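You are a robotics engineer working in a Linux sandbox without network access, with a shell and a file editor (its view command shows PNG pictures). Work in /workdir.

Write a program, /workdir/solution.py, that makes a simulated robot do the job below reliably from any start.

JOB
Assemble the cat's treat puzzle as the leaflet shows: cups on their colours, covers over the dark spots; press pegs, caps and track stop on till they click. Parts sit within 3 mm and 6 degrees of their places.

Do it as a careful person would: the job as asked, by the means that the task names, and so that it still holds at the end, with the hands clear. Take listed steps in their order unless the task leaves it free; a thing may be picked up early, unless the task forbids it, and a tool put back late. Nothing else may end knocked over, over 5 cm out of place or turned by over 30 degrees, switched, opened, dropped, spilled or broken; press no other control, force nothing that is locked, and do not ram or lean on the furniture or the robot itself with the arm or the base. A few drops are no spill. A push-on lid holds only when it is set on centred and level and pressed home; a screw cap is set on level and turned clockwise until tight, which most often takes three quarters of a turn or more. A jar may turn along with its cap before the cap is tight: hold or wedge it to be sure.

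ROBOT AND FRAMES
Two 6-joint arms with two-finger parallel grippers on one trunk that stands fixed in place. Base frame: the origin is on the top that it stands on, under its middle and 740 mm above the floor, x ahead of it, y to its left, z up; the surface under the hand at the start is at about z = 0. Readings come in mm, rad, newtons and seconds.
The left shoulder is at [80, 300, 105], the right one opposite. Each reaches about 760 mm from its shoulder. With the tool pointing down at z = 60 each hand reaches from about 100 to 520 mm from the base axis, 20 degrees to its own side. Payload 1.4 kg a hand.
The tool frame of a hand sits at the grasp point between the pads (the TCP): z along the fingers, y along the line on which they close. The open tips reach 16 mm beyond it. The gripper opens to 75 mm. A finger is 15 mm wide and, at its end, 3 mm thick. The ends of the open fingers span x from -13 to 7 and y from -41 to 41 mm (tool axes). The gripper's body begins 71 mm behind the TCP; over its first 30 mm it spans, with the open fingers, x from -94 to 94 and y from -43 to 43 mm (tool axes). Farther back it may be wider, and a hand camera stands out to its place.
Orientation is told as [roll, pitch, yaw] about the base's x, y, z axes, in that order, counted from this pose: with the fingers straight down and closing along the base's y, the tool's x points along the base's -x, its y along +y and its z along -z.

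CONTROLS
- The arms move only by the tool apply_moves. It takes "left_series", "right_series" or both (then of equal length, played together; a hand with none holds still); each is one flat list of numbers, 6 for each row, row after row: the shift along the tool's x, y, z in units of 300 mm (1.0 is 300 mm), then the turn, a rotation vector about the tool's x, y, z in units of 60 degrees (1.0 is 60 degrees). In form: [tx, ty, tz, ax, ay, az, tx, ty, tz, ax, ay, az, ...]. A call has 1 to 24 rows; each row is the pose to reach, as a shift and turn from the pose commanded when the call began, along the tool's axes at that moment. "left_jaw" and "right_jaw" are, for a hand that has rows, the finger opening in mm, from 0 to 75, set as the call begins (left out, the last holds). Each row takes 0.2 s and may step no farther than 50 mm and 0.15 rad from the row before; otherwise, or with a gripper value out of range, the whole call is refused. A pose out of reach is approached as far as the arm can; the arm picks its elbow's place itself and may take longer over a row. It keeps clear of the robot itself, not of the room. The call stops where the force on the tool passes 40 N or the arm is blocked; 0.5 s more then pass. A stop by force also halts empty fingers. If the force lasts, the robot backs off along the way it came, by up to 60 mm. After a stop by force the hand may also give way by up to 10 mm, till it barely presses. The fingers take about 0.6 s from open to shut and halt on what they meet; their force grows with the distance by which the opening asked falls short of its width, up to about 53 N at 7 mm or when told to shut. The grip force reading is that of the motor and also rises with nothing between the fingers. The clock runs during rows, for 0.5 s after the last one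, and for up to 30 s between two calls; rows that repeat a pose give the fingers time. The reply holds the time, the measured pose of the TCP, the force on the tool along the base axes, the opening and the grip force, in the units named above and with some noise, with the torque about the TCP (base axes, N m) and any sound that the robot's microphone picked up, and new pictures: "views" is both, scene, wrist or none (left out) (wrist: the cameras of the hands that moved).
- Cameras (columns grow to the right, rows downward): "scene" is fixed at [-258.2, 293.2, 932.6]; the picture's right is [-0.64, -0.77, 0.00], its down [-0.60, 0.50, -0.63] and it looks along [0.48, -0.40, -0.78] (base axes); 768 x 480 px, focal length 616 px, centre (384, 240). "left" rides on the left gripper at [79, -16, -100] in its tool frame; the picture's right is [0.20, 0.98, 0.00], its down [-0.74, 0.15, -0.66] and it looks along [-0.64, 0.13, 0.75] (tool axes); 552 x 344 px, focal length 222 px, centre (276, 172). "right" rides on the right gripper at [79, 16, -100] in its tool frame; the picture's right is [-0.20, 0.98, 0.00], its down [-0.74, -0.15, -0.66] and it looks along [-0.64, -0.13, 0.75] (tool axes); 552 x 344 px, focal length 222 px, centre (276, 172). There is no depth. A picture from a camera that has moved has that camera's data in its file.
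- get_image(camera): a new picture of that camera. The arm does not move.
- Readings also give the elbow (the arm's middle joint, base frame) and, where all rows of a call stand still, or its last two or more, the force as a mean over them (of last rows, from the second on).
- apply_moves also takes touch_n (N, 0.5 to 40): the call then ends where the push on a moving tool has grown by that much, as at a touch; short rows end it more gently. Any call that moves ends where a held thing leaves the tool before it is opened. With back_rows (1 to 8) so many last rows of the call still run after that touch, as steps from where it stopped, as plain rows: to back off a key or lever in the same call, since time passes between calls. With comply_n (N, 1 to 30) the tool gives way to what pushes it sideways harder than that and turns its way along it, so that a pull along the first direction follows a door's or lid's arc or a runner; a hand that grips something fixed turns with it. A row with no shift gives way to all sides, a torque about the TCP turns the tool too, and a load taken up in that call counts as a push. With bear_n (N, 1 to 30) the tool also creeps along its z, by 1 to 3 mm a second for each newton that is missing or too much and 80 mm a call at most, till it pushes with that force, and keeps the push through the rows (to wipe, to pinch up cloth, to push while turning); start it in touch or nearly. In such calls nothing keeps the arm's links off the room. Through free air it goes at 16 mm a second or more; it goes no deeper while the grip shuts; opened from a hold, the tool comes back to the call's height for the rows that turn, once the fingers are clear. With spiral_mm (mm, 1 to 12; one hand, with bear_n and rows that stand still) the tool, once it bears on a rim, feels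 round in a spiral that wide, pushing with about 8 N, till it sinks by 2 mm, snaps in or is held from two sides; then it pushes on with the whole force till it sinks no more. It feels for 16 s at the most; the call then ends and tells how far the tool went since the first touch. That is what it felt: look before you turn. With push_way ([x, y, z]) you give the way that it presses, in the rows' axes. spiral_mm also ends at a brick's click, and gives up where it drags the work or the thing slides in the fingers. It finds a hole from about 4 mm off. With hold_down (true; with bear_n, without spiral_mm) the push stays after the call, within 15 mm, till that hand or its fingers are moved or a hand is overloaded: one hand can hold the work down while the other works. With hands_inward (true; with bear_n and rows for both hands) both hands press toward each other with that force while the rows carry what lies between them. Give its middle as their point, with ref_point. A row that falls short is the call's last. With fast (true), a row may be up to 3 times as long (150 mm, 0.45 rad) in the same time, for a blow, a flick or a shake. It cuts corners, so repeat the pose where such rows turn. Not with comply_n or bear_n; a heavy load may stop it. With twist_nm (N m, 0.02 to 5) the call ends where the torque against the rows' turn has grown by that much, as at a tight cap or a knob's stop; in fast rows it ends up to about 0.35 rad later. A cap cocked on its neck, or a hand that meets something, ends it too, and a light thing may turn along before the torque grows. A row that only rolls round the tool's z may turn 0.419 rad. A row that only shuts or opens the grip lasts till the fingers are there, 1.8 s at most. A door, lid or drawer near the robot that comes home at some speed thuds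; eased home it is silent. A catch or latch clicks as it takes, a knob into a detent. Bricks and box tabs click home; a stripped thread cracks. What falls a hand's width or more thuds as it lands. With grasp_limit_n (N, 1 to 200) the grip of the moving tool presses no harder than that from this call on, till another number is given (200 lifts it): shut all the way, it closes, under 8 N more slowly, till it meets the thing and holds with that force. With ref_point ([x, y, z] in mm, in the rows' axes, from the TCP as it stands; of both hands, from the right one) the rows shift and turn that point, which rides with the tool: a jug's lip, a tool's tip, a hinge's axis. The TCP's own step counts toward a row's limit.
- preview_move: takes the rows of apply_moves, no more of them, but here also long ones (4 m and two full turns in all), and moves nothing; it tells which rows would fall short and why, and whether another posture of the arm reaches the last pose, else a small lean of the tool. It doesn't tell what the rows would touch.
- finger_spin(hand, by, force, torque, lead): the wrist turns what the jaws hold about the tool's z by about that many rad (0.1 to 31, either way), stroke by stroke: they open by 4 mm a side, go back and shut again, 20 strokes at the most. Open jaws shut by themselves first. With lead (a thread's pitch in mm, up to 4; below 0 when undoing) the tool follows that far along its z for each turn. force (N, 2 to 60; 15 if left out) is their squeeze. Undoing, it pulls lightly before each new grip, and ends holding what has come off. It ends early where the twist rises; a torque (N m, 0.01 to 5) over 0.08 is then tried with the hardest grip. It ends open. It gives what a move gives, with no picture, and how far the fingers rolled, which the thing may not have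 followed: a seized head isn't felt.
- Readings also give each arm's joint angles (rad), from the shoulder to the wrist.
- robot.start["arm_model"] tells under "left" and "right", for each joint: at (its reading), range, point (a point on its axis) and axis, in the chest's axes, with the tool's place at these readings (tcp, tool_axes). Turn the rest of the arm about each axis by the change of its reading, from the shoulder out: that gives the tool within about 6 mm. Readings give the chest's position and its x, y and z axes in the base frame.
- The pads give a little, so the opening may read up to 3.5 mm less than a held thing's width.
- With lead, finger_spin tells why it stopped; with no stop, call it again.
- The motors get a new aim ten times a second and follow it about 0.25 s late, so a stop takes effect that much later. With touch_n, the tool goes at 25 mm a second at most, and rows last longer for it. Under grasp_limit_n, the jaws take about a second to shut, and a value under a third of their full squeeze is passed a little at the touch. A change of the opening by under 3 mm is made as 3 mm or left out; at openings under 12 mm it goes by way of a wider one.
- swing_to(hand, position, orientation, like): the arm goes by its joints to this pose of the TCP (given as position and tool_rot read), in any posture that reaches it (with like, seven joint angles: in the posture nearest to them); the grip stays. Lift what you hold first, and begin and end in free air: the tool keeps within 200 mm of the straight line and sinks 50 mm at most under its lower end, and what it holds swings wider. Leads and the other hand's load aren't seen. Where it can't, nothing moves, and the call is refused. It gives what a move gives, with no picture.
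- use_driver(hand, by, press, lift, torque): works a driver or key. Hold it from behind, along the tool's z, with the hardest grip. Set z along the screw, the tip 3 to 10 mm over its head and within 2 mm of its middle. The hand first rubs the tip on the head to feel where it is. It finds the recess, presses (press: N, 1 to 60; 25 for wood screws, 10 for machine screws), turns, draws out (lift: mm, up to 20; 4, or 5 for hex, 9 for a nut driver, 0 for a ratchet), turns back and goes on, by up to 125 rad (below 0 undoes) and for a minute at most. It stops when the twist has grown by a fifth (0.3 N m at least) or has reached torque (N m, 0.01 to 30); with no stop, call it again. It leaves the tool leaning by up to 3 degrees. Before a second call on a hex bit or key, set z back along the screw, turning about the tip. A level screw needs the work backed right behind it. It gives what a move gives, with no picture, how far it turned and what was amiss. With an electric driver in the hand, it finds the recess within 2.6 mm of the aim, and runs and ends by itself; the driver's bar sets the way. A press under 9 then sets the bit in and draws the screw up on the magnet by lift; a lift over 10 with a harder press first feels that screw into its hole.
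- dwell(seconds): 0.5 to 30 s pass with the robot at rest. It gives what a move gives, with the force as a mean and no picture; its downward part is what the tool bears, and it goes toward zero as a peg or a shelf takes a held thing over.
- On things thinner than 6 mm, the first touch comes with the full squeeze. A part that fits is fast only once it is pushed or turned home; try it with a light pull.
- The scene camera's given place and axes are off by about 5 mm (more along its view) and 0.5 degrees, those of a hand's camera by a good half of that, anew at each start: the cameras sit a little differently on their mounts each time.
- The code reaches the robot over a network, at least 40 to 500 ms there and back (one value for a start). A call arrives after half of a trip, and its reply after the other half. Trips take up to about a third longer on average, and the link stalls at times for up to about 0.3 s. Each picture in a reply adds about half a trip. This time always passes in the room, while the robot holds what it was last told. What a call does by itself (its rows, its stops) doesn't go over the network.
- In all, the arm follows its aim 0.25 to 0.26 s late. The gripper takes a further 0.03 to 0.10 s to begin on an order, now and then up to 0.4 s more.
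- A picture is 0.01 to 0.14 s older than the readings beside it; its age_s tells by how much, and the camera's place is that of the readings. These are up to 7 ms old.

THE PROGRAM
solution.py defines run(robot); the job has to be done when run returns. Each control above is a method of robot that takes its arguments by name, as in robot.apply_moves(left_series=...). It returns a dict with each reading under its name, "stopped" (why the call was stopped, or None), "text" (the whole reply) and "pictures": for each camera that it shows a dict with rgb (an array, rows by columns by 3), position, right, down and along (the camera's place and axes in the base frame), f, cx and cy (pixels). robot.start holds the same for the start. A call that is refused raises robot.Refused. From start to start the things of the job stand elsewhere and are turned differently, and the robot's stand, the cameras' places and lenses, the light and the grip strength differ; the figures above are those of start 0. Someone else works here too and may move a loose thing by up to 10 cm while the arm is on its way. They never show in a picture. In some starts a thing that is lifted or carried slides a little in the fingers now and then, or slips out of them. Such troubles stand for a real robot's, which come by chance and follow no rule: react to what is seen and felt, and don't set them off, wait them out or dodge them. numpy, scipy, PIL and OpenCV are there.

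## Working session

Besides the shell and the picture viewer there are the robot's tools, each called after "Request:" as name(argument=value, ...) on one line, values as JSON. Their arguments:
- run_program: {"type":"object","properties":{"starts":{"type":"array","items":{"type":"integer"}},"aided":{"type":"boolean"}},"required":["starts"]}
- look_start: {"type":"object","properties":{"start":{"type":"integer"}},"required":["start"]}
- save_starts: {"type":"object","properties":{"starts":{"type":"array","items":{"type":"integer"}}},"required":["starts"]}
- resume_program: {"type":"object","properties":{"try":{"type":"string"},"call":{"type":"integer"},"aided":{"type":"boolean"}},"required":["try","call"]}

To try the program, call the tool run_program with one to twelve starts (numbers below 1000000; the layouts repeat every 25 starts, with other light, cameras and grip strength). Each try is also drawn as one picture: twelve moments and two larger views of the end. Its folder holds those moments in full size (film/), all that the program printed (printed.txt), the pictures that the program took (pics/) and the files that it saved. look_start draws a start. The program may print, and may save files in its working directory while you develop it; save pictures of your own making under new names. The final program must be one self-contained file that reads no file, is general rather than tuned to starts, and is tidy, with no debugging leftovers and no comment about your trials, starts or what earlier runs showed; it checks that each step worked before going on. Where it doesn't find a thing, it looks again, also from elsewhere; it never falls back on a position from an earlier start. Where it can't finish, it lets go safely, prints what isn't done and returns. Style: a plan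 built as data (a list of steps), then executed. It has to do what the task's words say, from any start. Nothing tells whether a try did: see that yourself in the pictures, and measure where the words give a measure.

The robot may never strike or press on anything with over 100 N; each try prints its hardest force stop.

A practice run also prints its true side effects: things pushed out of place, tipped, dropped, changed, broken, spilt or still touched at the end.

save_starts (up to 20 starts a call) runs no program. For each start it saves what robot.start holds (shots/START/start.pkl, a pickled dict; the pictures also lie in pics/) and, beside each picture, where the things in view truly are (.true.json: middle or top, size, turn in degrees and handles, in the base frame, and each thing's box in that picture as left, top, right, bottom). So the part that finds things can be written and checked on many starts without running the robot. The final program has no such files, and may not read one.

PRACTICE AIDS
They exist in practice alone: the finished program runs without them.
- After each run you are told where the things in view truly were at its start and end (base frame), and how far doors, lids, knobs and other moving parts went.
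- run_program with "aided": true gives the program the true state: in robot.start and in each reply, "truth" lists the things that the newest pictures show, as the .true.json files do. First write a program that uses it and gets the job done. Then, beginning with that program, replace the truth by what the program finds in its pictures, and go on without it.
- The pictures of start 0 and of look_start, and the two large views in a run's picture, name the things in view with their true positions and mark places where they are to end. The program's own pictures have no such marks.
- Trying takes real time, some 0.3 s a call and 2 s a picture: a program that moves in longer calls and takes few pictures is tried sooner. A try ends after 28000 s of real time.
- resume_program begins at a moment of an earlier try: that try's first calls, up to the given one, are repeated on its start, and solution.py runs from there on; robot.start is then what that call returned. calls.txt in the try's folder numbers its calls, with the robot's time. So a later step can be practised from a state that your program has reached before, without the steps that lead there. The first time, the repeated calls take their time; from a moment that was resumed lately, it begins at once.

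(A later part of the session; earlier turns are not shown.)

```bash
cd /workdir/src; cat fitting.py job.py debug.py; cat ../tmp/v.py ../tmp/sub.py
```

```text
from survey import *

# ---------------------------------------------------------------- putting a part into its place on the board
ORIGIN = np.zeros(3)


class Fitter:
    """Ways to mount the part in hand. Each takes the part's goal, a pose in the board's frame."""

    def __init__(self, hands):
        self.hands, self.world, self.gauge = hands, hands.world, hands.gauge

    def place(self, goal):
        """Where the part is, from its goal along the board's axes."""
        return (inv(self.gauge.board()) @ self.hands.arm.tool @ self.hands.held - goal)[:3, 3]

    def tool_for(self, goal, offset):
        return self.gauge.board() @ shifted(goal, offset) @ inv(self.hands.held)

    def look(self):
        """See anew where the board lies and how the part sits in the fingers."""
        picture = self.hands.look()
        if self.hands.part:
            self.hands.sight_held(picture)
        for doubt, reach in ((0.5, 0), (6, 20), (50, np.inf)):
            self.gauge.loosen_board(doubt)
            fit = self.world.sight_board(picture, reach)
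            dbg_board(self, picture, fit, reach)  #D
            if fit.trusted:
                return picture
        raise Trouble("the board is not in sight")

    def hover(self, goal, offset, room):
        for _ in range(2):
            self.hands.go(self.tool_for(goal, offset), room)
            self.look()
            if np.linalg.norm(self.place(goal) - offset) < 12:
                break

    def find_way_in(self, goal, mouth, catch):
        """Try the likeliest spots till the part sinks in. It meets the board `mouth` above its goal, and goes in from `catch` off."""
        hands, arm = self.hands, self.hands.arm
        spots = block(*[np.arange(-5, 5.1, 0.25)] * 2, (0,))
        apart = np.linalg.norm(spots[:, None] - spots, axis=-1)
        odds = np.exp(-np.linalg.norm(spots, axis=1) / 0.7)
        for attempt in range(12):
            spot = spots[(ramp(apart, catch + 0.6, catch - 0.6) @ odds).argmax()]
            if attempt == 0 or not 1 < self.place(goal)[2] - mouth < 6:
                hands.slide(self.tool_for(goal, spot + (0, 0, mouth + 3.5)), 10, look=True)
            self.look()
            if self.place(goal)[2] < mouth + 1.2 or np.linalg.norm(self.place(goal)[:2] - spot[:2]) > 5:
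                hands.slide(self.tool_for(goal, spot + (0, 0, mouth + 3.5)), 10)
            point = hands.held[:3, 3]
            arm.trim(point, carry(self.gauge.board(), goal[:3, 3] + spot + (0, 0, mouth - 0.5)))
            dbg("aimed", spot[:2], self.place(goal))  #D
            arm.dip(point, self.place(goal)[2] - mouth + 6.5)
            hands.check_hold()
            if -4 < self.place(goal)[2] - mouth < -1.2:
                arm.dip(point, 5)
            at = self.place(goal)
            dbg("dipped", at, dbg_true(self))  #D
            if at[2] < mouth - 2.8 or arm.clicks:
                return
            hands.learn_height(ORIGIN, at[2] - mouth + 0.5)
            odds *= 1 - 0.8 * ramp(np.linalg.norm((spots - self.place(goal))[:, :2], axis=1), catch + 0.6, catch - 0.6)
            arm.dip(point, -3.5, look=True)
        raise Trouble("the part found no way in")

    def press(self, goal):
        """Push straight down, harder and harder, till the part clicks."""
        arm = self.hands.arm
        give = jacobian(arm.hand, arm.q, self.hands.held[:3, 3])[2] / STIFFNESS
        rest, force = arm.centred(), 0
        for stronger in (12, 18, 24, 29, 34, 39, 44):
            if arm.clicks or arm.halted:
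                break
            arm.send(rest - give * np.linspace(force, stronger, 3)[1:, None], free=False)
            force = stronger
            dbg("press", force, self.place(goal), arm.reply[arm.hand + "_ft_force"], arm.clicks, arm.reply["stopped"] or "")  #D
        if not arm.halted:
            arm.send(rest - give * np.array([[force / 2], [0]]), free=False)
        if not arm.clicks:
            raise Trouble("the part did not click")

    def snap_on(self, goal, room, mouth, catch):
        self.hover(goal, (0, 0, mouth + 18), room)
        self.find_way_in(goal, mouth, catch)
        self.press(goal)

    def drop_in(self, goal, room, mouth, catch, lead=0):
        """Lower the part into a loose fit; a thinner pin may lead the way, from `lead` above the mouth."""
        self.hover(goal, (0, 0, mouth + lead + 15), room)
        if lead:
            self.hands.slide(self.tool_for(goal, (0, 0, mouth + lead + 3)), 10)
        self.find_way_in(goal, mouth, catch)
        for below in (2.5, 5):
            self.hands.slide(self.tool_for(goal, (0, 0, -below)), 6, free=False)
            dbg("lowered", self.place(goal), dbg_true(self))  #D
            if self.place(goal)[2] < 2:
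                return
        raise Trouble("the part did not go all the way in")

    def slide_in(self, goal, room, entry):
        """Set the part on the board at `entry` along the track, and push it from there to its goal."""
        hands = self.hands
        start, mouth = entry - goal[0, 3], TRACK_MOUTH - goal[0, 3]
        self.hover(goal, (start, 0, 22), room)
        hands.slide(self.tool_for(goal, (start, 0, 3)), 10)
        height = hands.touch_down(self.tool_for(goal, (start, 0, 0)), hands.held[:3, 3])
        dbg("slider down", height)  #D
        if height is None:
            raise Trouble("the board was not felt")
        hands.learn_height(ORIGIN, height + 0.3)
        for side in (0, 0, 1.2, -1.2, 0, 2.2, -2.2, 0):
            hands.slide(self.tool_for(goal, (mouth + 4, side, -0.5)), 6, look=True, free=False)
            self.look()
            if abs(self.place(goal)[1] - side) > 0.9:
                hands.arm.nudge(self.tool_for(goal, (mouth + 4, side, -0.5)), hands.held[:3, 3], free=False)
            dbg("at mouth", side, self.place(goal) - (mouth, 0, 0))  #D
            hands.slide(self.tool_for(goal, (mouth - 9, side, -0.8)), 5, free=False)
            dbg("entered", self.place(goal) - (mouth, 0, 0), dbg_true(self))  #D
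            if self.place(goal)[0] < mouth - 4:
                return self.slide_along(goal)
        raise Trouble("the slider found no way in")

    def slide_along(self, goal):
        """Push a slider along the track to its goal in short strokes, easing off where it sticks."""
        stuck = 0
        for _ in range(24):
            along = self.place(goal)[0]
            if abs(along) < 0.9 or stuck > 3:
                break
            aim = along - np.clip(along, -20, 20)
            self.hands.slide(self.tool_for(goal, (aim, 0, 0)), 7, look=abs(aim) < 20, free=False)
            dbg("slid", aim, self.place(goal))  #D
            if abs(self.place(goal)[0] - aim) > 7:
                stuck += 1
                self.hands.slide(self.tool_for(goal, (self.place(goal)[0] + 3 * np.sign(along), 0, 0.5)), 5, look=True, free=False)
                self.look()
            elif abs(aim) < 20:
                self.look()
                stuck += 0.6 * (abs(along) < 3)
        if abs(self.place(goal)[0]) > 2.5:
            raise Trouble("the slider sticks")
from fitting import *

# ---------------------------------------------------------------- the job
SNAP_PEG = (Fitter.snap_on, dict(mouth=7.8, catch=1.3))
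PLAN = (  # in the leaflet's order: name, colour, place on the board, the way to mount it and its measures
    [("slider", "teal", (u, TRACK, 0), Fitter.slide_in, dict(entry=29)) for u in (-127.7, -83, -38.3)]
    + [("track stop", "black", (*STOP_HOLE, -10), Fitter.snap_on, dict(mouth=10, catch=1.3))]
    + [("cover", "purple", (*post, 0), Fitter.drop_in, dict(mouth=7.7, catch=1.0, lead=8.8)) for post in POSTS]
    + [("cap", "white", (*post, 9), Fitter.snap_on, dict(mouth=7.5, catch=1.3)) for post in POSTS]
    + [("peg", "orange", (*pin, 0), Fitter.snap_on, dict(mouth=7.8, catch=1.3)) for pin in PINS]
    + [(colour + " cup", colour, (*well, -18), Fitter.drop_in, dict(mouth=18, catch=1.3)) for colour, well in WELLS.items()])


class Job:
    def __init__(self, robot):
        self.world = World(robot)
        self.hands = Hands(self.world)
        self.survey, self.fitter = Survey(self.hands), Fitter(self.hands)
        self.refuted = []

    def choose(self, colour):
        """A loose part of this colour; one that has got lost is searched for first."""
        parts = self.world.loose(colour)
        lost = [p for p in parts if p.lost]
        if lost or not parts:
            found = self.survey.search(colour, lost[0].middle() if lost else self.world.gauge.board()[:3, 3], self.refuted)
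            self.world.parts = [p for p in self.world.parts if p not in lost[:1]] + [found] * bool(found)
            if found is None:
                raise Trouble("no such part was found")
            return found
        return min(parts, key=lambda p: (rest_of(p.t) != UP, np.linalg.norm(p.middle() - self.hands.arm.tool[:3, 3])))

    def recognise(self, part, picture):
        """Fit the part in a close view, either way round if it lies on its side; False if it is not there."""
        guesses = [part.t]
        if part.kind == "peg" and rest_of(part.t) == SIDE:
            middle = part.middle() * (1, 1, 0)
            guesses.append(pose(middle, rot(2, np.pi)) @ pose(-middle) @ part.t)
        fits = [self.world.sight_part(picture, part, t, (8, 8, 0.2), (0.003, 0.003, 0.2), 22) for t in guesses]
        fit = max(fits, key=lambda f: f.agree)
        dbg_part(self, picture, part, fits)  #D
        if fit.share < 0.45 or fit.agree < 20:
            self.refuted.append(part.middle())
            part.lost = True
            return False
        part.t = turned_to(fit.pose, part.t[:3, 1]) if part.round and rest_of(part.t) != SIDE else fit.pose
        return True

    def take(self, part, transfer):
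        """Look at the part from close by, and pick it up in the way that suits its goal."""
        hands, room = self.hands, Room(self.world)
        for _ in range(3):
            picks = transfer.picks()
            if not picks:
                raise Trouble("the part is out of reach")
            cost, hand, tool, width = min(picks, key=lambda o: o[0] + 1.5 * (o[1] != hands.arm.hand))
            hold = inv(part.t) @ tool
            dbg("take", hand, "cost %.1f" % cost, "lean %.0f" % np.degrees(np.arcsin(tool[2, 0])), part.middle(), rest_of(part.t))  #D
            hands.use(hand, room)
            hands.go(shifted(tool, RISE), room, width + 15)
            picture = hands.look()
            if not self.recognise(part, picture):
                raise Trouble("the part is not where it was")
            change = untwist(inv(tool) @ part.t @ hold)
            if np.linalg.norm(change[:3]) < 14 and np.linalg.norm(change[3:]) < 0.25:
                if np.linalg.norm(change[:3]) > 4 or np.linalg.norm(change[3:]) > 0.1:
                    hands.slide(shifted(part.t @ hold, RISE * 0.8))
                return hands.grasp(part, hold, width, picture)
        raise Trouble("the part's pose stays unclear")

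    def fetch(self, colour, goals):
        """Get a part into a hold from which it can be mounted, standing it up or handing it over by way of the table."""
        hands = self.hands
        part = hands.part or self.choose(colour)
        transfer = Transfer(self.world, part, goals)
        for _ in range(8):
            if not hands.part:
                self.take(part, transfer)
            puts = transfer.puts(hands.arm.hand, hands.held)
            if not puts:
                raise Trouble("there is no place for the part")
            _, final, t = puts[0]
            if final:
                return part, t, transfer.room
            hands.set_down(t, transfer.room)
        raise Trouble("no good hold was found")

    def mount(self, colour, place, way, measures):
        goal = pose(place)
        goals = [goal] + [pose((measures["entry"], *place[1:]))] if "entry" in measures else [goal]
        part, turn, room = self.fetch(colour, goals)
        self.hands.arm.clicks = 0
        way(self.fitter, goal @ turn, room, **measures)
        self.hands.release(9)
        part.t, part.mounted = goal @ turn, True
        self.refuted.clear()
        picture = self.fitter.look()
        fit = self.world.sight_part(picture, part, self.world.gauge.board() @ part.t, (2, 2, 0.5), (0.01, 0.01, 0.05), 6)
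        dbg_done(self, picture, part, fit)  #D

    def recover(self):
        """Get the hand clear after a trouble."""
        hands = self.hands
        if not hands.part:
            hands.arm.stay(2, jaw=max(hands.arm.opening, 25))
        try:
            hands.slide(shifted(hands.arm.tool, UPWARD * np.clip(110 - hands.arm.tool[2, 3], 5, 45)), look=True)
        except Trouble:
            pass

    def do(self, name, *step):
        for _ in range(5):
            try:
                dbg("=====", name)  #D
                self.mount(*step)
                return True
            except Trouble as trouble:
                print(f"{name}: {trouble}")
                dbg("TROUBLE", trouble)  #D
                self.recover()
        return False


def run(robot):
    robot = dbg_wrap(robot)  #D
    job = Job(robot)
    colours = [step[1] for step in PLAN]
    job.survey.take_stock({colour: colours.count(colour) for colour in (*WELLS, "teal", "purple", "orange", "black", "white")})
    for step in dbg_plan(PLAN):
        if not job.do(*step):
            print("not done:", step[0])
            if job.hands.part:
                job.hands.release()
    job.hands.travel(PARKED, Room(job.world), look=False)
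"""development only"""
import sys,time,pickle,os,numpy as np
np.set_printoptions(precision=1,suppress=True,linewidth=200)
class _S: robot=None; f=None; n=0; only=None; pics=True
def dbg(*a):
    if _S.robot is None: return
    if _S.f is None: _S.f=open('dbg.txt','w',buffering=1)
    print('%d'%_S.robot.n,*[round(float(x),1) if isinstance(x,(float,np.floating)) else x for x in a],file=_S.f)
class _Log:
    def __init__(s,r): s._r=r; s.start=r.start; s.Refused=r.Refused; s.n=0; s.truth=r.start.get('truth'); s.out=open('calls.pkl','wb'); s.clock=0
    def __getattr__(s,name):
        f=getattr(s._r,name)
        def g(**k):
            try: o=f(**k)
            except s.Refused as e: dbg('REFUSED',name,e); raise
            s.n+=1; s.clock=o.get('clock',s.clock)
            if o.get('pictures'): s.truth=o.get('truth')
            pickle.dump(dict(n=s.n,name=name,args=k,o={a:b for a,b in o.items() if a not in('pictures',)}),s.out); s.out.flush()
            extra=' / '.join(l for l in o.get('text','').split('\n') if not l.startswith(('clock','left_','right_','chest','picture','left:','right:','scene:')) and l.strip())
            if o.get('stopped') or 'heard' in extra or 'out of reach' in extra: dbg('   !!',o.get('stopped') or '',extra[:200])
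            return o
        return g
def dbg_wrap(r): _S.robot=_Log(r); return _S.robot
def dbg_plan(P): return [s for k,s in enumerate(P) if _S.only is None or k in _S.only]
def _shot(pic,items,tag):
    if not _S.pics or _S.robot is None: return
    import cv2; from see import outline,carry
    im=cv2.resize((pic.rgb*255).astype(np.uint8),None,fx=2,fy=2,interpolation=cv2.INTER_CUBIC)
    for S,t,hid in items:
        pts,n,o=outline(pic,S,t,hid)
        for p in pic.project(carry(t,pts)): cv2.circle(im,tuple(np.round((p+.5)*2-.5).astype(int).tolist()),0,(255,0,255),-1)
    os.makedirs('o',exist_ok=True); cv2.imwrite('o/%04d_%s.jpg'%(_S.robot.n,tag),im[::-1,::-1,::-1],[cv2.IMWRITE_JPEG_QUALITY,92])
def _keep(pic,tag,**k):
    if not _S.pics or _S.robot is None: return
    os.makedirs('k',exist_ok=True); st=pic.stance
    pickle.dump(dict(rgb=(pic.rgb*255).round().astype(np.uint8),f=pic.f,centre=pic.centre,gripper=np.packbits(pic.gripper>0),camera=st.camera(),mount=st.gauge.mount(st.hand),board=st.gauge.board(),truth=_S.robot.truth,**k),open('k/%04d_%s.pkl'%(_S.robot.n,tag),'wb'))
def _near(kind,c):
    T=[t for t in _S.robot.truth or [] if kind in t['name']]
    return min(T,key=lambda t:np.linalg.norm(np.array(t['centre'])-c)) if T else None
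def _centre(part,t):
    from kin import carry
    return carry(t,(23*(part.kind=='cover'),0,part.length/2))
def dbg_true(F): return ''
def dbg_held(H,pic,fit,other,apart,slid):
    from see import untwist,inv,fit_outline
    g=inv(H.gauge.mount(H.arm.hand))@H.held; d=untwist(inv(g)@fit.t); e=untwist(inv(g)@other.t); R=H.held[:3,:3]
    dbg('held %d/%d'%(fit.agree,fit.seen),R@d[:3],np.degrees(R@d[3:]),'| %d/%d'%(other.agree,other.seen),R@e[:3],np.degrees(R@e[3:]),'SLID' if slid else '')
    _S.item=(H.part.shapes,other.t if slid else fit.t,pic.gripper); _shot(pic,[_S.item],'held'); _keep(pic,'held',kind=H.part.kind,colour=H.part.colour,guess=g,doubt=H.doubt)
def dbg_board(F,pic,fit,reach):
    from find import BOARD
    dbg('board %d/%d'%(fit.agree,fit.seen),reach or '',F.gauge.x[-3:]*(1,1,57.3))
    if F.hands.part or not fit.trusted: _shot(pic,[(BOARD,fit.t,pic.hidden)]+[_S.item]*bool(F.hands.part),'held')
def dbg_part(J,pic,part,fits):
    f=max(fits,key=lambda f:f.agree); c=_centre(part,f.pose); t=_near(part.kind,c) if _S.robot else None
    dbg('part',['%d/%d'%(f.agree,f.seen) for f in fits],(f.pose-part.t)[:3,3],'axis %.0f'%np.degrees(np.arctan2(*f.pose[1::-1,2 if abs(f.pose[2,2])<.7 else 0])),('true',c-t['centre'],t['yaw'],t['tilt']) if t else '')
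    _shot(pic,[(part.shapes,f.t,pic.gripper)],'part'); _keep(pic,'part',kind=part.kind,colour=part.colour,guess=part.t,t=f.t)
def dbg_done(J,pic,part,fit):
    from see import inv,carry,pose,rot; from find import BOARD
    B=J.world.gauge.board(); c=_centre(part,B@part.t); t=_near(part.kind,c); b=_near('board',c); tr=''
    if t and b: tr=('true',carry(inv(pose((*b['centre'][:2],30),rot(2,np.radians(b['yaw'])))),t['centre'])-_centre(part,part.t),t['tilt'],t['yaw']-b['yaw'])
    dbg('DONE %d/%d'%(fit.agree,fit.seen),(inv(B)@fit.pose-part.t)[:3,3],tr,'clock %.0f cpu %.0f'%(_S.robot.clock,time.process_time()))
    _shot(pic,[(part.shapes,fit.t,pic.gripper),(BOARD,inv(pic.stance.camera())@B,pic.hidden)],'done'); _keep(pic,'done',kind=part.kind,colour=part.colour,guess=B@part.t)
def dbg_stock(S):
    dbg('stock',' '.join('%s(%.0f,%.0f)%.1f'%(p.colour[:3],*p.middle()[:2],p.worth) for p in S.world.parts),len(S.views),'views clock %.0f cpu %.0f'%(_S.robot.clock,time.process_time()))
"v.py RUN cols halfsize zoom n1 n2 ... : raw crops round the part (k/*.pkl); prefix o = overlay"
import sys,glob,pickle; sys.path.insert(0,'/workdir/src')
from vw import *
def kept(run,n):
    f=sorted(glob.glob(f'/workdir/runs/{run}/k/{int(n):04d}_*'))[0]; return f,pickle.load(open(f,'rb'))
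def centre(d):
    p=Part(d['kind'],d['colour']); t=d.get('t',d['guess'] if 'doubt' in d else inv(d['camera'])@d['guess']); c=carry(t,p.points.mean(0)); return c[:2]/c[2]*d['f']+d['centre']
if __name__=='__main__':
    run,cols,h,z=sys.argv[1],int(sys.argv[2]),int(sys.argv[3]),float(sys.argv[4]); ims=[]; gam=float(os.environ.get('G',1))
    for a in sys.argv[5:]:
        if '_' in a: run=a; continue
        f,d=kept(run,a.lstrip('o')); px=centre(d); im=d['rgb']; s=1
        if a[0]=='o': im=cv2.imread(f.replace('/k/','/o/').replace('.pkl','.jpg'))[::-1,::-1,::-1]; s=2
        M=np.array([[s/z,0,(px[0]-h)*s],[0,s/z,(px[1]-h)*s]]); n=int(2*h*z)
        im=(cv2.warpAffine(im.copy(),M,(n,n),flags=cv2.WARP_INVERSE_MAP|cv2.INTER_CUBIC)[::-1,::-1]/255.).astype(np.float32)**gam; im=im.copy()
        cv2.putText(im,run[-2:]+' '+f.split('/')[-1][:-4],(2,12),0,.4,(1,1,0)); ims.append(im)
    tile(ims,cols)
def sub(f,*pairs):
    f='/workdir/src/'+f; s=open(f).read()
    for a,b in pairs:
        assert s.count(a)==1,(f,s.count(a),a); s=s.replace(a,b)
    open(f,'w').write(s)
def cut(f,a,b,new):
    f='/workdir/src/'+f; s=open(f).read(); i=s.index(a); j=s.index(b,i) if b else len(s)
    open(f,'w').write(s[:i]+new+s[j:])
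```

```bash
cd /workdir/runs; ls | tail; cat 019_start1/dbg.txt | cut -c1-200 | head -330
```

```text
016_start3
016_start4
016_start5
016_start6
016_start7
017_start1
017_start4
018_start4
019_start1
019_start7
4 right cal 682 804
5 right cal 740 860
7 right cal 657 777
8 right cal 713 800
10 right cal 654 707
11 right cal 560 689
19 left cal 918 947
20 left cal 779 918
22 left cal 436 633
23 left cal 594 756
24 left cal 610 639
25 left cal 631 741
35 leaflet [ 547.  -118.9] 0.7
35 stock red(304,478)3.0 yel(495,469)1.4 gre(245,363)3.6 blu(72,104)0.8 tea(160,112)3.5 tea(345,-320)2.0 tea(439,-450)2.0 pur(213,251)8.8 pur(556,209)3.5 ora(483,-13)7.4 ora(188,-29)6.1 ora(207,-278)3
35 ===== slider
35 take left cost 0.1 lean 0 [159.5 112.   20.4] 0
36 part ['86/97'] [ 0.1 -0.8 -0.1] axis 90 ('true', array([-0.4, -2.8, -0.2]), 89.0, 0)
38 grasp [-0.  -0.4  1.3] opening 16.8
39 held 69/76 [-0.6  0.1  0.2] [ 0.1 -0.3  0. ] | 70/74 [-1.5  0.2  2. ] [ 0.5 -0.2  0.1] 
41 held 62/76 [-0.1  0.   0.2] [ 0.  -0.1 -0. ] | 65/75 [-1.   0.1  1.6] [ 0.2 -0.  -0.1] 
41 board 426/504  [324.2  -1.9 270.3]
43 slider down 0.2
44 held 66/77 [-0.1 -0.   0.1] [-0.   0.1  0. ] | 68/74 [-0.8  0.1  1.7] [ 0.   0.9 -0.1] 
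44 board 404/491  [323.9  -1.4 270.4]
45 at mouth 0 [ 8.  -0.6  0.2]
46 entered [-2.5  0.3 -0. ] 
47 held 55/76 [-0.1  0.   0.1] [ 0.  -0.1  0. ] | 60/74 [-1.   0.2  1.7] [0.3 0.6 0. ] 
47 board 448/524  [324.   -1.6 270.3]
47 at mouth 0 [ 3.5  0.4 -0.1]
48 entered [-4.3  0.3  0.1] 
49 slid 121.5 [125.7   0.4   0. ]
50 slid 105.7 [109.7   0.4  -0.1]
51 slid 89.7 [93.2  0.9 -0.5]
52 slid 73.2 [76.1  0.3 -0.2]
53 slid 56.1 [59.   0.6 -0.3]
54 slid 39.0 [40.7  0.7  0.1]
55 slid 20.7 [23.8  0.8 -0.3]
56 slid 3.8 [ 5.3  0.2 -0.4]
56 held 24/76 [-0.1  0.1  0.1] [ 0.  -0.2 -0.1] | 30/74 [1.2 0.4 0.8] [0.  4.4 1.8] 
56 board 631/801  [323.7  -1.4 270.4]
57 slid 0.0 [ 0.8  0.3 -0.4]
57 held 27/76 [-0.1  0.   0.1] [ 0.  -0.2 -0.1] | 27/75 [1.9 0.2 1.1] [-0.2  7.2  3.6] 
57 board 624/780  [324.1  -1.5 270.4]
59 board 682/894  [324.1  -1.4 270.4]
59 DONE 41/100 [ 0.5  4.3 -0.1] ('true', array([0.7, 0. , 0. ]), 0, 1.0) clock 194 cpu 40
59 ===== track stop
59 take right cost 32.5 lean 0 [ 448.6 -235.1   10. ] 1
61 part ['56/67'] [-1.1  3.4 -0.3] axis 123 ('true', array([ 0.4, -0.7, -0.3]), -58.0, 90)
63 table at 0.6
67 grasp [-0.  -0.4 -0.5] opening 19.4
68 held 48/48 [-0.4  0.2  0.1] [0.  0.2 0.2] | 47/47 [-0.9  0.1  0.9] [0.  0.2 0.4] 
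70 held 48/48 [-0.1 -0.   0.1] [0.  0.2 0.1] | 48/48 [-0.4 -0.   0.1] [0.  1.2 0.4] 
72 down at 0.6
74 take right cost 18.5 lean -45 [ 226.2 -356.    10. ] 1
76 part ['47/58'] [4.3 2.2 0.2] axis -135 ('true', array([ 3.5, -0.8,  0.3]), -45.0, 90)
79 table at 1.9
83 grasp [-0.6 -2.6 -1.1] opening 19.0
84 held 17/24 [-0.5 -0.  -0.1] [-0.1  0.5 -0.5] | 18/24 [-0.2 -0.   0.5] [-0.1  1.3 -0.5] 
86 held 22/24 [-0.  0. -0.] [-0.  -0.1 -0.1] | 23/24 [-0.1  0.  -0. ] [-0.  -0.3 -0.1] 
88 down at 0.4
90 take right cost 0.0 lean 0 [ 260.5 -419.9   21. ] 0
91 part ['47/51'] [ 0.1  0.6 -0.1] axis -136 ('true', array([ 1.6, -3.3, -0.1]), -153.0, 180)
93 table at 0.4
95 grasp [-0.  -0.2  1.1] opening 18.9
96 held 31/31 [-1.1 -0.1 -0.1] [-0.  -0.4  0. ] | 30/30 [-1.3 -0.1 -0.9] [-0.  -2.2  0.1] 
98 held 14/31 [-0.1 -0.   0. ] [ 0.  -0.2 -0. ] | 12/30 [-0.6  0.   0.2] [ 0.1 -1.2 -0. ] 
98 board 348/407  [323.7  -1.1 270.4]
99 held 11/31 [-0. -0.  0.] [-0.  -0.2 -0. ] | 16/33 [ 2.7 -0.1  0. ] [-0.1  4.1 -0. ] 
99 board 335/397  [324.   -1.4 270.3]
104 aimed [0. 0.] [-0.2  0.9 12.9]
106 dipped [0.4 1.9 7.7] 
108 held 10/31 [-0. -0.  0.] [-0.  -0.2 -0. ] | 15/34 [ 3.  -0.1 -0. ] [-0.1  4.4 -0.1] 
108 board 352/410  [323.7  -1.7 270.2]
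113 aimed [ 0.  -0.2] [-0.9 -0.2 13.1]
114 dipped [ 0.5 -0.4  5.2] 
115 press 12 [ 0.5 -1.   3.3] [1.9, 2.6, 10.8] 0 
116 press 18 [ 0.7 -0.9  2.7] [1.1, 1.2, 17.3] 0 
117 press 24 [ 0.9 -1.3  2.5] [0.4, 2.6, 21.6] 0 
118 press 29 [ 1.4 -1.6  1.5] [0.1, 0.9, 24.2] 0 
119 press 34 [ 3.  -2.6 -0.9] [1.3, 2.1, 28.0] 0 
120 press 39 [ 3.9 -2.7 -3.1] [1.9, 2.2, 31.3] 0 
121 press 44 [ 4.  -2.7 -3.5] [0.0, 1.2, 33.9] 0 
122 TROUBLE the part did not click
123 ===== track stop
124 held 13/31 [-0. -0.  0.] [-0.  -0.2 -0. ] | 12/30 [-0.6 -0.  -0.1] [-0.1 -1.6  0. ] 
124 board 344/411  [324.2  -1.6 270.2]
125 held 10/31 [-0. -0.  0.] [-0.  -0.1 -0. ] | 20/34 [ 3.5 -0.1 -0.2] [-0.2  5.2 -0. ] SLID
125 board 339/394  [324.8  -1.8 270.2]
126 aimed [0. 0.] [-0.8  0.1 14.1]
127 dipped [-0.2 -0.5  9.4] 
128 held 12/34 [ 0. -0. -0.] [-0.1  0.2 -0.1] | 18/36 [ 2.6 -0.1 -0.6] [-0.1  4.1  0. ] 
128 board 353/420  [324.7  -1.9 270.2]
130 aimed [0.2 0.5] [-0.5  0.7 11.9]
131 dipped [-0.6  0.7  9.2] 
133 held 15/34 [ 0.1  0.  -0. ] [-0.   0.3 -0.1] | 16/35 [0.3 0.  0. ] [-0.  1.  0.] 
133 board 326/405  [324.4  -1.3 270.1]
134 aimed [1. 0.] [ 0.7  0.4 12.3]
135 dipped [1.3 0.2 8.8] 
136 held 17/35 [ 0.2 -0.1 -0. ] [-0.   0.7 -0. ] | 21/35 [ 1.6 -0.  -0.3] [-0.1  2.9  0. ] 
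136 board 332/407  [324.4  -1.5 270.2]
142 aimed [ 0.  -1.2] [ 0.8 -1.8 12.9]
143 dipped [ 1.1 -2.2  8.8] 
145 held 9/34 [ 0.1 -0.  -0. ] [-0.   0.4 -0. ] | 18/38 [ 3.6 -0.   1.4] [ 0.  -2.  -0.1] SLID
145 board 355/431  [324.   -1.6 270.2]
148 aimed [-1.  -0.8] [-1.2 -0.5 12.3]
150 dipped [-0.7 -0.2  8.1] 
151 held 8/39 [ 0. -0. -0.] [-0.   0.1  0.1] | 23/40 [ 2.2 -0.  -0.2] [-0.   3.6  0. ] SLID
151 board 349/438  [324.1  -1.4 270.2]
156 aimed [0.2 1.8] [-1.2  1.8 11. ]
157 dipped [-1.5  1.9  9.3] 
158 held 8/40 [ 0.  0. -0.] [ 0.   0.1 -0. ] | 16/37 [-2.9  0.  -1.9] [-0.   3.1 -0. ] 
158 board 375/467  [324.   -1.4 270.2]
160 aimed [-1.5 -1. ] [-1.7 -0.5 12.5]
161 dipped [-1.1 -0.8  9.3] 
162 held 10/40 [ 0.  0. -0.] [-0.   0.1 -0. ] | 15/36 [-4.   0.  -1.8] [-0.   1.4 -0. ] 
162 board 373/458  [324.3  -1.7 270.2]
163 aimed [0.8 1.8] [-0.1  2.4 13.3]
164 dipped [0.2 2.6 9.5] 
165 held 10/40 [-0.  0. -0.] [-0.  0.  0.] | 16/35 [-4.9  0.  -1.6] [ 0.1 -0.  -0. ] 
165 board 368/453  [324.3  -1.4 270.2]
168 aimed [1.5 1. ] [ 1.4  1.2 11.2]
169 dipped [2.  1.3 9.3] 
171 held 12/40 [-0. -0. -0.] [-0.1  0.   0. ] | 18/37 [-1.7 -0.  -2.2] [ 0.   5.2 -0.1] 
171 board 385/472  [323.8  -1.2 270.3]
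174 aimed [-2.2 -0.5] [-3.4  0.3 16.2]
175 dipped [-2.1 -0.6 10.2] 
177 held 12/40 [-0. -0.  0.] [ 0.   0.1 -0. ] | 14/41 [1. 0. 0.] [ 0.  2. -0.] 
177 board 349/446  [325.1  -2.  270.1]
182 aimed [ 1.8 -0.8] [ 0.9 -0.4 13.2]
183 dipped [ 1.8 -0.4  9. ] 
184 held 18/40 [ 0.1 -0.  -0. ] [-0.   0.3  0. ] | 18/40 [ 0.3 -0.  -0.2] [-0.   0.4  0.1] 
184 board 351/436  [324.7  -1.6 270.1]
187 aimed [-0.5 -2.2] [-0.5 -2.  10.8]
188 dipped [-0.4 -2.1  9.2] 
189 TROUBLE the part found no way in
190 ===== track stop
191 held 9/40 [ 0.1  0.  -0. ] [ 0.   0.4 -0. ] | 22/30 [-9.9  0.1 -1.1] [ 0.2 -7.6  0. ] SLID
191 board 420/583  [323.9  -1.8 270.3]
192 held 12/30 [-0.1  0.   0.1] [ 0.  -0.3  0. ] | 11/33 [2.3 0.  1.5] [ 0.  -3.7  0.1] 
192 board 531/684  [324.4  -2.  270.2]
197 aimed [0. 0.] [-1.5  1.2 15.4]
199 dipped [0.8 0.3 5.3] 
200 press 12 [ 1.3 -0.9  4.4] [0.1, 3.4, 11.7] 0 
201 press 18 [ 2.4 -1.7  4. ] [-0.5, -1.5, 14.7] 0 
202 press 24 [ 3.2 -2.   2.5] [-0.6, 0.0, 21.8] 0 
203 press 29 [ 4.5 -2.6 -0.4] [-0.8, 0.9, 26.5] 0 
204 press 34 [ 5.  -2.9 -1.8] [0.2, 1.0, 30.7] 0 
205 press 39 [ 5.4 -3.3 -2.3] [-1.5, -1.4, 34.1] 0 
206    !! stopped in row 2 (right hand): the force on the tool passed its limit at 41 N (the readings are from after the stop); the commanded pose is now the measured one right joints allow a turn abo
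206 press 44 [3.1 1.8 5. ] [0.2, -0.4, 3.4] 0 stopped in row 2 (right hand): the force on the tool passed its limit at 41 N (the readings are from after the stop); the commanded pose is now the measur
206 TROUBLE the part did not click
207 ===== track stop
210 held 14/29 [-0.3 -0.   0. ] [ 0.2 -0.7 -0. ] | 14/29 [-1.  0.  0.] [ 0.1 -1.9  0.1] 
210 board 513/564  [324.9  -1.8 270.1]
211 held 13/29 [-0.2  0.   0.1] [ 0.1 -0.4  0. ] | 13/29 [-0.6  0.   0.1] [ 0.1 -1.2  0. ] 
211 board 481/523  [324.9  -1.7 270.2]
216 aimed [0. 0.] [-1.5  1.8 11.2]
217 dipped [-1.8  1.3 10.2] 
218 held 11/30 [-0.1  0.   0. ] [ 0.1 -0.4  0. ] | 13/29 [-1.1  0.   0. ] [ 0.1 -2.1  0. ] 
218 board 488/540  [324.7  -1.5 270.2]
219 aimed [0.2 0. ] [-0.2  0.7 11.7]
220 dipped [0.4 0.2 5.4] 
221 press 12 [1.7 1.3 4.1] [0.7, 1.0, 12.8] 0 
222 press 18 [2.4 1.8 3.3] [0.4, 1.4, 17.1] 0 
223 press 24 [3.8 0.7 1.5] [-0.2, 0.1, 23.2] 0 
224 press 29 [ 4.7 -0.  -2.2] [-0.4, -1.6, 24.7] 0 
225 press 34 [ 5.4 -0.3 -2.8] [-2.1, -1.6, 28.9] 0 
226 press 39 [ 5.7  0.3 -2.9] [-0.7, -0.3, 36.9] 0 
227    !! stopped in row 2 (right hand): the force on the tool passed its limit at 43 N (the readings are from after the stop); the commanded pose is now the measured one right joints allow a turn abo
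227 press 44 [-0.9 -1.2  4.9] [0.1, 0.8, 2.3] 0 stopped in row 2 (right hand): the force on the tool passed its limit at 43 N (the readings are from after the stop); the commanded pose is now the meas
227 TROUBLE the part did not click
228 ===== track stop
230 held 10/30 [-0.1  0.   0. ] [ 0.  -0.4  0. ] | 10/29 [-0.2  0.   0.1] [ 0.  -0.8  0.1] 
230 board 373/427  [324.6  -1.3 270.3]
231 held 9/30 [-0.1  0.  -0. ] [-0.1 -0.3  0.1] | 19/34 [ 3.4 -0.1 -0. ] [-0.2  5.1 -0.1] SLID
231 board 351/400  [324.6  -1.5 270.2]
236 aimed [0. 0.] [-1.1  0.7 15.6]
237 dipped [-0.4  0.7 10.7] 
239 held 20/34 [ 0.4 -0.1  0. ] [-0.1  0.9 -0. ] | 21/35 [ 1.5 -0.1 -0.5] [-0.1  2.3 -0. ] 
239 board 323/401  [325.   -1.9 270.1]
243 aimed [ 0.2 -0.2] [-0.3 -0.1 11.1]
245 dipped [-0.6  0.3  8.4] 
247 held 9/34 [ 0.1 -0.  -0. ] [-0.   0.3  0. ] | 22/36 [ 2.3 -0.1 -0.6] [-0.1  3.5  0.1] SLID
247 board 326/401  [325.   -1.7 270. ]
252 aimed [ 0.8 -0.5] [ 0.2  0.1 11.8]
253 dipped [0.5 0.5 9.5] 
254 held 17/35 [ 0.1 -0.  -0. ] [-0.1  0.3  0. ] | 19/36 [ 0.6 -0.1 -0.4] [-0.1  0.9 -0. ] 
254 board 332/416  [324.5  -1.7 270.1]
256 aimed [ 0.2 -1.2] [-0.5 -1.  11.5]
257 dipped [-0.6 -0.9  9.4] 
258 held 15/36 [-0. -0. -0.] [-0.   0.1 -0. ] | 19/39 [ 3.5 -0.   1.2] [ 0.  -3.1 -0. ] 
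258 board 352/437  [324.4  -1.5 270.2]
260 aimed [ 1.2 -0.8] [ 0.7 -0.1 13.2]
261 dipped [ 1.3 -0.1  9.1] 
263 held 16/36 [ 0.1  0.  -0. ] [-0.1  0.4 -0. ] | 27/37 [ 2.2 -0.2 -1.2] [-0.1  2.8  0.3] SLID
263 board 321/415  [324.3  -1.3 270. ]
266 aimed [ 0.5 -1.8] [ 0.1 -1.6 12.8]
267 dipped [ 0.4 -1.4 10.3] 
268 held 16/37 [ 0.1  0.  -0. ] [-0.1  0.2  0. ] | 28/40 [ 3.9 -0.2 -2. ] [-0.1  5.3  0.2] SLID
268 board 332/425  [324.2  -1.2 270.1]
271 aimed [0.8 2. ] [ 0.1  2.3 13.3]
272 dipped [ 0.4  2.6 11.5] 
273 held 14/40 [ 0. -0. -0.] [ 0.  0. -0.] | 17/37 [-1.6 -0.1  0. ] [-0.1 -2.4  0.3] 
273 board 364/461  [324.1  -1.3 270.2]
277 aimed [-2.2 -0.2] [-2.8 -0.3 12.4]
278 dipped [-2.8 -0.  10. ] 
279 held 14/40 [ 0. -0. -0.] [0.  0.3 0. ] | 19/38 [-0.9 -0.  -0.3] [-0.1 -1.4  0.3] 
279 board 360/462  [324.2  -1.5 270.2]
282 aimed [1.5 1.5] [ 1.3  1.7 11.9]
284 dipped [1.9 1.8 6.8] 
285 press 12 [2.5 1.8 6.1] [-0.6, -1.3, 12.0] 0 
286 press 18 [3.1 1.8 5.5] [-1.3, -2.3, 16.3] 0 
287 press 24 [5.3 1.4 3.7] [-0.8, -1.4, 23.9] 0 
288 press 29 [11.7 -0.7 -4.2] [-1.7, -2.2, 24.3] 0 
289 press 34 [13.3 -0.7 -5.6] [-0.7, -2.2, 29.9] 0 
290 press 39 [15.5 -0.7 -6.6] [-0.8, -3.1, 34.5] 0 
291 press 44 [ 24.3  -2.1 -12.9] [-0.4, -2.2, 36.7] 0 
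292 TROUBLE the part did not click
295 ===== cover
295 take left cost 4.7 lean 0 [212.5 250.7  10.2] 0
297 part ['81/90'] [-4.3  2.3 -0.1] axis 152 ('true', array([-1.8, -2.2, -0.1]), 151.0, 0)
300 grasp [ 0.9 -1.2  0.3] opening 12.6
301 held 74/76 [-0.4  0.5 -0.1] [ 0.1 -0.1 -0.9] | 75/77 [-0.4  0.5 -0.2] [ 0.4 -1.  -1. ] 
302 held 72/76 [-0.   0.1  0. ] [-0.  -0.2 -0.1] | 72/77 [-0.1  0.2  0.1] [ 0.  -1.  -0.5] 
302 board 664/745  [324.8  -1.8 270.3]
304 held 60/76 [0. 0. 0.] [0. 0. 0.] | 47/73 [-2.7  0.  -1.7] [0.1 3.  1.2] 
304 board 596/701  [324.5  -2.1 270.3]
307 aimed [0. 0.] [0.4 0.1 8.2]
308 dipped [-0.2 -0.7  0.2] 
309 lowered [ 0.1  0.2 -0.5] 
311 board 592/684  [324.1  -2.  270.3]
311 DONE 54/84 [-2.5  1.4 -0. ] ('true', array([0., 0., 0.]), 0, 0.0) clock 584 cpu 69
311 ===== cap
311 take left cost 0.3 lean 0 [398.7 434.4  11.3] 0
312 part ['49/51'] [-0.5 -1.1  0. ] axis -2 ('true', array([-0.9, -1.6,  0.1]), -130.0, 0)
314 table at -0.1
318 grasp [ 2.6 -0.7  1.4] opening 20.7
319 held 20/33 [-0.4  0.1 -0.1] [0.1 0.2 0. ] | 19/39 [ 4.1 -0.1  2.4] [-0.2 -6.5  0. ] 
320 held 16/32 [0.2 0.  0. ] [ 0.   0.1 -0. ] | 27/40 [ 5.  -0.2  4.2] [-0.4 -3.7 -0. ] SLID
320 board 478/595  [324.2  -1.9 270.2]
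321 held 24/40 [-0.2 -0.   0.6] [-0.1  0.5  0.1] | 26/40 [ 0.1 -0.   1.1] [-0.1  1.7 -0. ] 
321 board 424/559  [323.4  -2.4 270.3]
324 aimed [0. 0.] [ 0.7  0.7 10.4]
325 dipped [-0.4 -0.5  2.2] 
326 press 12 [ 1.3 -0.8  0.7] [0.1, -0.8, 10.6] 0 
327 press 18 [ 1.6 -1.3 -0.2] [-0.1, 0.4, 13.8] 0 
328 press 24 [ 2.2 -1.7 -1. ] [1.1, -0.5, 20.8] 0 
329 press 29 [ 2.3 -2.3 -1.6] [0.5, -1.2, 22.2] 0 
330 press 34 [ 1.2 -3.8 -3.4] [0.8, -1.8, 26.6] 0 
331 press 39 [ 1.8 -4.8 -6.7] [2.5, -1.3, 28.2] 0 
332 press 44 [ 1.8 -5.1 -7.4] [0.1, -1.8, 33.0] 0 
333 TROUBLE the part did not click
334 ===== cap
335 held 26/40 [-0.2 -0.   0.7] [-0.1  0.8  0. ] | 28/40 [ 0.3 -0.   1.1] [-0.1  2.6 -0.1] 
335 board 461/593  [324.2  -1.6 270.4]
336 held 29/39 [-0.  -0.   0.4] [-0.1  0.8  0.1] | 26/41 [ 0.8  0.1 -0.3] [ 0.1 -1.2  0.1] 
336 board 434/567  [324.3  -1.4 270.4]
337 aimed [0. 0.] [ 0.8  0.9 11.8]
338 dipped [-0.7 -0.9  2.3] 
339 press 12 [ 1.8 -1.2  0.7] [0.9, -1.2, 11.3] 0 
340 press 18 [ 1.7 -1.4 -0.2] [0.1, -0.9, 14.0] 0 
341 press 24 [ 2.1 -1.8 -0.8] [0.5, -0.6, 17.3] 0 
342 press 29 [ 2.6 -2.2 -1.7] [0.5, -1.5, 22.7] 0 
343 press 34 [ 1.3 -3.9 -3.1] [1.3, -2.1, 25.1] 0 
344 press 39 [ 1.7 -4.6 -6.2] [1.0, -1.8, 29.8] 0 
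345 press 44 [ 1.6 -5.2 -7.4] [0.5, -2.1, 31.8] 0 
346 TROUBLE the part did not click
347 ===== cap
348 held 29/40 [-0.1 -0.   0.7] [-0.1  0.9  0.1] | 28/40 [ 0.3 -0.1  1. ] [-0.2  2.8 -0.1] 
348 board 451/590  [323.9  -1.5 270.4]
349 held 29/40 [-0.1 -0.   0.4] [-0.1  0.4  0.1] | 25/40 [ 0.1 -0.   0.4] [-0.1 -0.5  0. ] 
349 board 420/560  [324.1  -2.  270.4]
350 aimed [0. 0.] [ 0.8  0.4 10.7]
351 dipped [-0.3 -0.8  1.8] 
352 press 12 [ 1.1 -0.8  0.2] [1.1, -1.0, 9.7] 0 
353 press 18 [ 1.6 -1.5 -0.4] [0.2, -0.4, 14.7] 0 
354 press 24 [ 2.1 -1.8 -1.3] [1.3, -0.4, 18.4] 0 
355 press 29 [ 1.7 -3.  -2.6] [2.6, -0.9, 23.0] 0 
356 press 34 [ 1.7 -3.4 -3.8] [1.2, -0.5, 25.9] 0 
357 press 39 [ 1.6 -3.9 -6.2] [2.5, -1.6, 29.4] 0 
358 press 44 [ 1.9 -4.3 -7.7] [3.3, -1.1, 33.4] 0 
359 TROUBLE the part did not click
360 ===== cap
361 held 28/40 [ 0.  -0.   0.7] [-0.1  1.5  0.1] | 28/40 [ 0.2 -0.1  1.2] [-0.1  2.8 -0.1] 
361 board 458/600  [323.7  -2.3 270.4]
362 held 29/40 [-0.1 -0.   0.7] [-0.1  1.   0. ] | 25/40 [ 0.1 -0.1  1.1] [-0.2  2.3 -0.1] 
362 board 444/580  [324.   -2.  270.3]
367 aimed [0. 0.] [ 1.8  1.1 14.1]
368 dipped [ 0.6 -1.4  1.8] 
369 press 12 [ 2.4 -2.2  0.6] [0.3, 0.2, 8.0] 0 
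370 press 18 [ 3.3 -2.2 -0.3] [1.0, 0.0, 14.0] 0 
371 press 24 [ 3.5 -2.6 -1.2] [0.9, -1.4, 18.4] 0 
372 press 29 [ 3.7 -2.4 -1.9] [0.4, -1.4, 21.4] 0 
373 press 34 [ 3.  -4.3 -3.4] [0.7, -1.6, 24.9] 0 
374 press 39 [ 3.6 -5.1 -6.7] [2.2, -1.7, 27.9] 0 
375 press 44 [ 4.1 -5.7 -7.6] [2.2, -2.0, 32.4] 0 
376 TROUBLE the part did not click
377 ===== cap
378 held 30/40 [-0.2 -0.   0.6] [-0.1  0.4  0. ] | 26/40 [ 0.  -0.   1.3] [-0.1  2.  -0.1] 
378 board 481/620  [324.5  -1.1 270.4]
379 held 30/39 [-0.2 -0.   0.6] [-0.1  0.7  0.2] | 27/40 [ 0.1 -0.   1.1] [-0.1  2.7  0.1] 
379 board 437/559  [323.8  -1.7 270.2]
382 aimed [0. 0.] [ 0.6  0.9 11.1]
383 dipped [-0.5  0.6  1.7] 
384 press 12 [0.8 0.6 0.3] [-1.3, -0.9, 9.6] 0 
385 press 18 [ 1.1 -0.  -0.4] [-0.1, -1.4, 14.2] 0 
386 press 24 [ 1.4 -0.3 -1.2] [0.9, -0.8, 19.6] 0 
387 press 29 [ 1.6 -0.3 -1.8] [0.5, -1.3, 23.2] 0 
388 press 34 [ 0.7 -2.5 -3.9] [-0.6, -0.8, 25.6] 0 
389 press 39 [ 0.8 -2.8 -6.8] [1.7, -3.0, 29.8] 0 
390 press 44 [ 0.8 -3.5 -7.4] [2.8, -2.5, 33.7] 0 
391 TROUBLE the part did not click
394 ===== peg
394 take left cost 25.6 lean -45 [187.8 -29.5   8.8] 1
395 part ['43/49', '26/46'] [ 2.2 -0.1  0.1] axis -168 ('true', array([ 2.4, -2.6,  1. ]), -168.0, 94)
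397 table at 1.1
401 grasp [ 0.  -1.3 -1.1] opening 14.8
402 held 8/14 [-0.4  0.  -0.1] [ 0.   0.1 -0. ] | 6/25 [ 2.8 -0.   1.1] [ 0.  -6.9  0.2] 
403    !! stopped in row 23 (left hand): the held thing left the tool; the commanded pose is now the measured one left joints allow a turn about the tool's z of: [3.316, -0.873] / heard: thud / stops 
403 TROUBLE the part slipped out
405 ===== peg
405 search orange []
407 search orange []
408 search orange []
408 search orange []
408 search orange []
409 search orange [(array([259., 153.,  48.]), np.float64(0.0))]
409 search orange [(array([259., 153.,  48.]), np.float64(0.0))]
409 search orange [(array([259., 153.,  48.]), np.float64(0.0))]
410 search orange [(array([259., 153.,  48.]), np.float64(0.0))]
```

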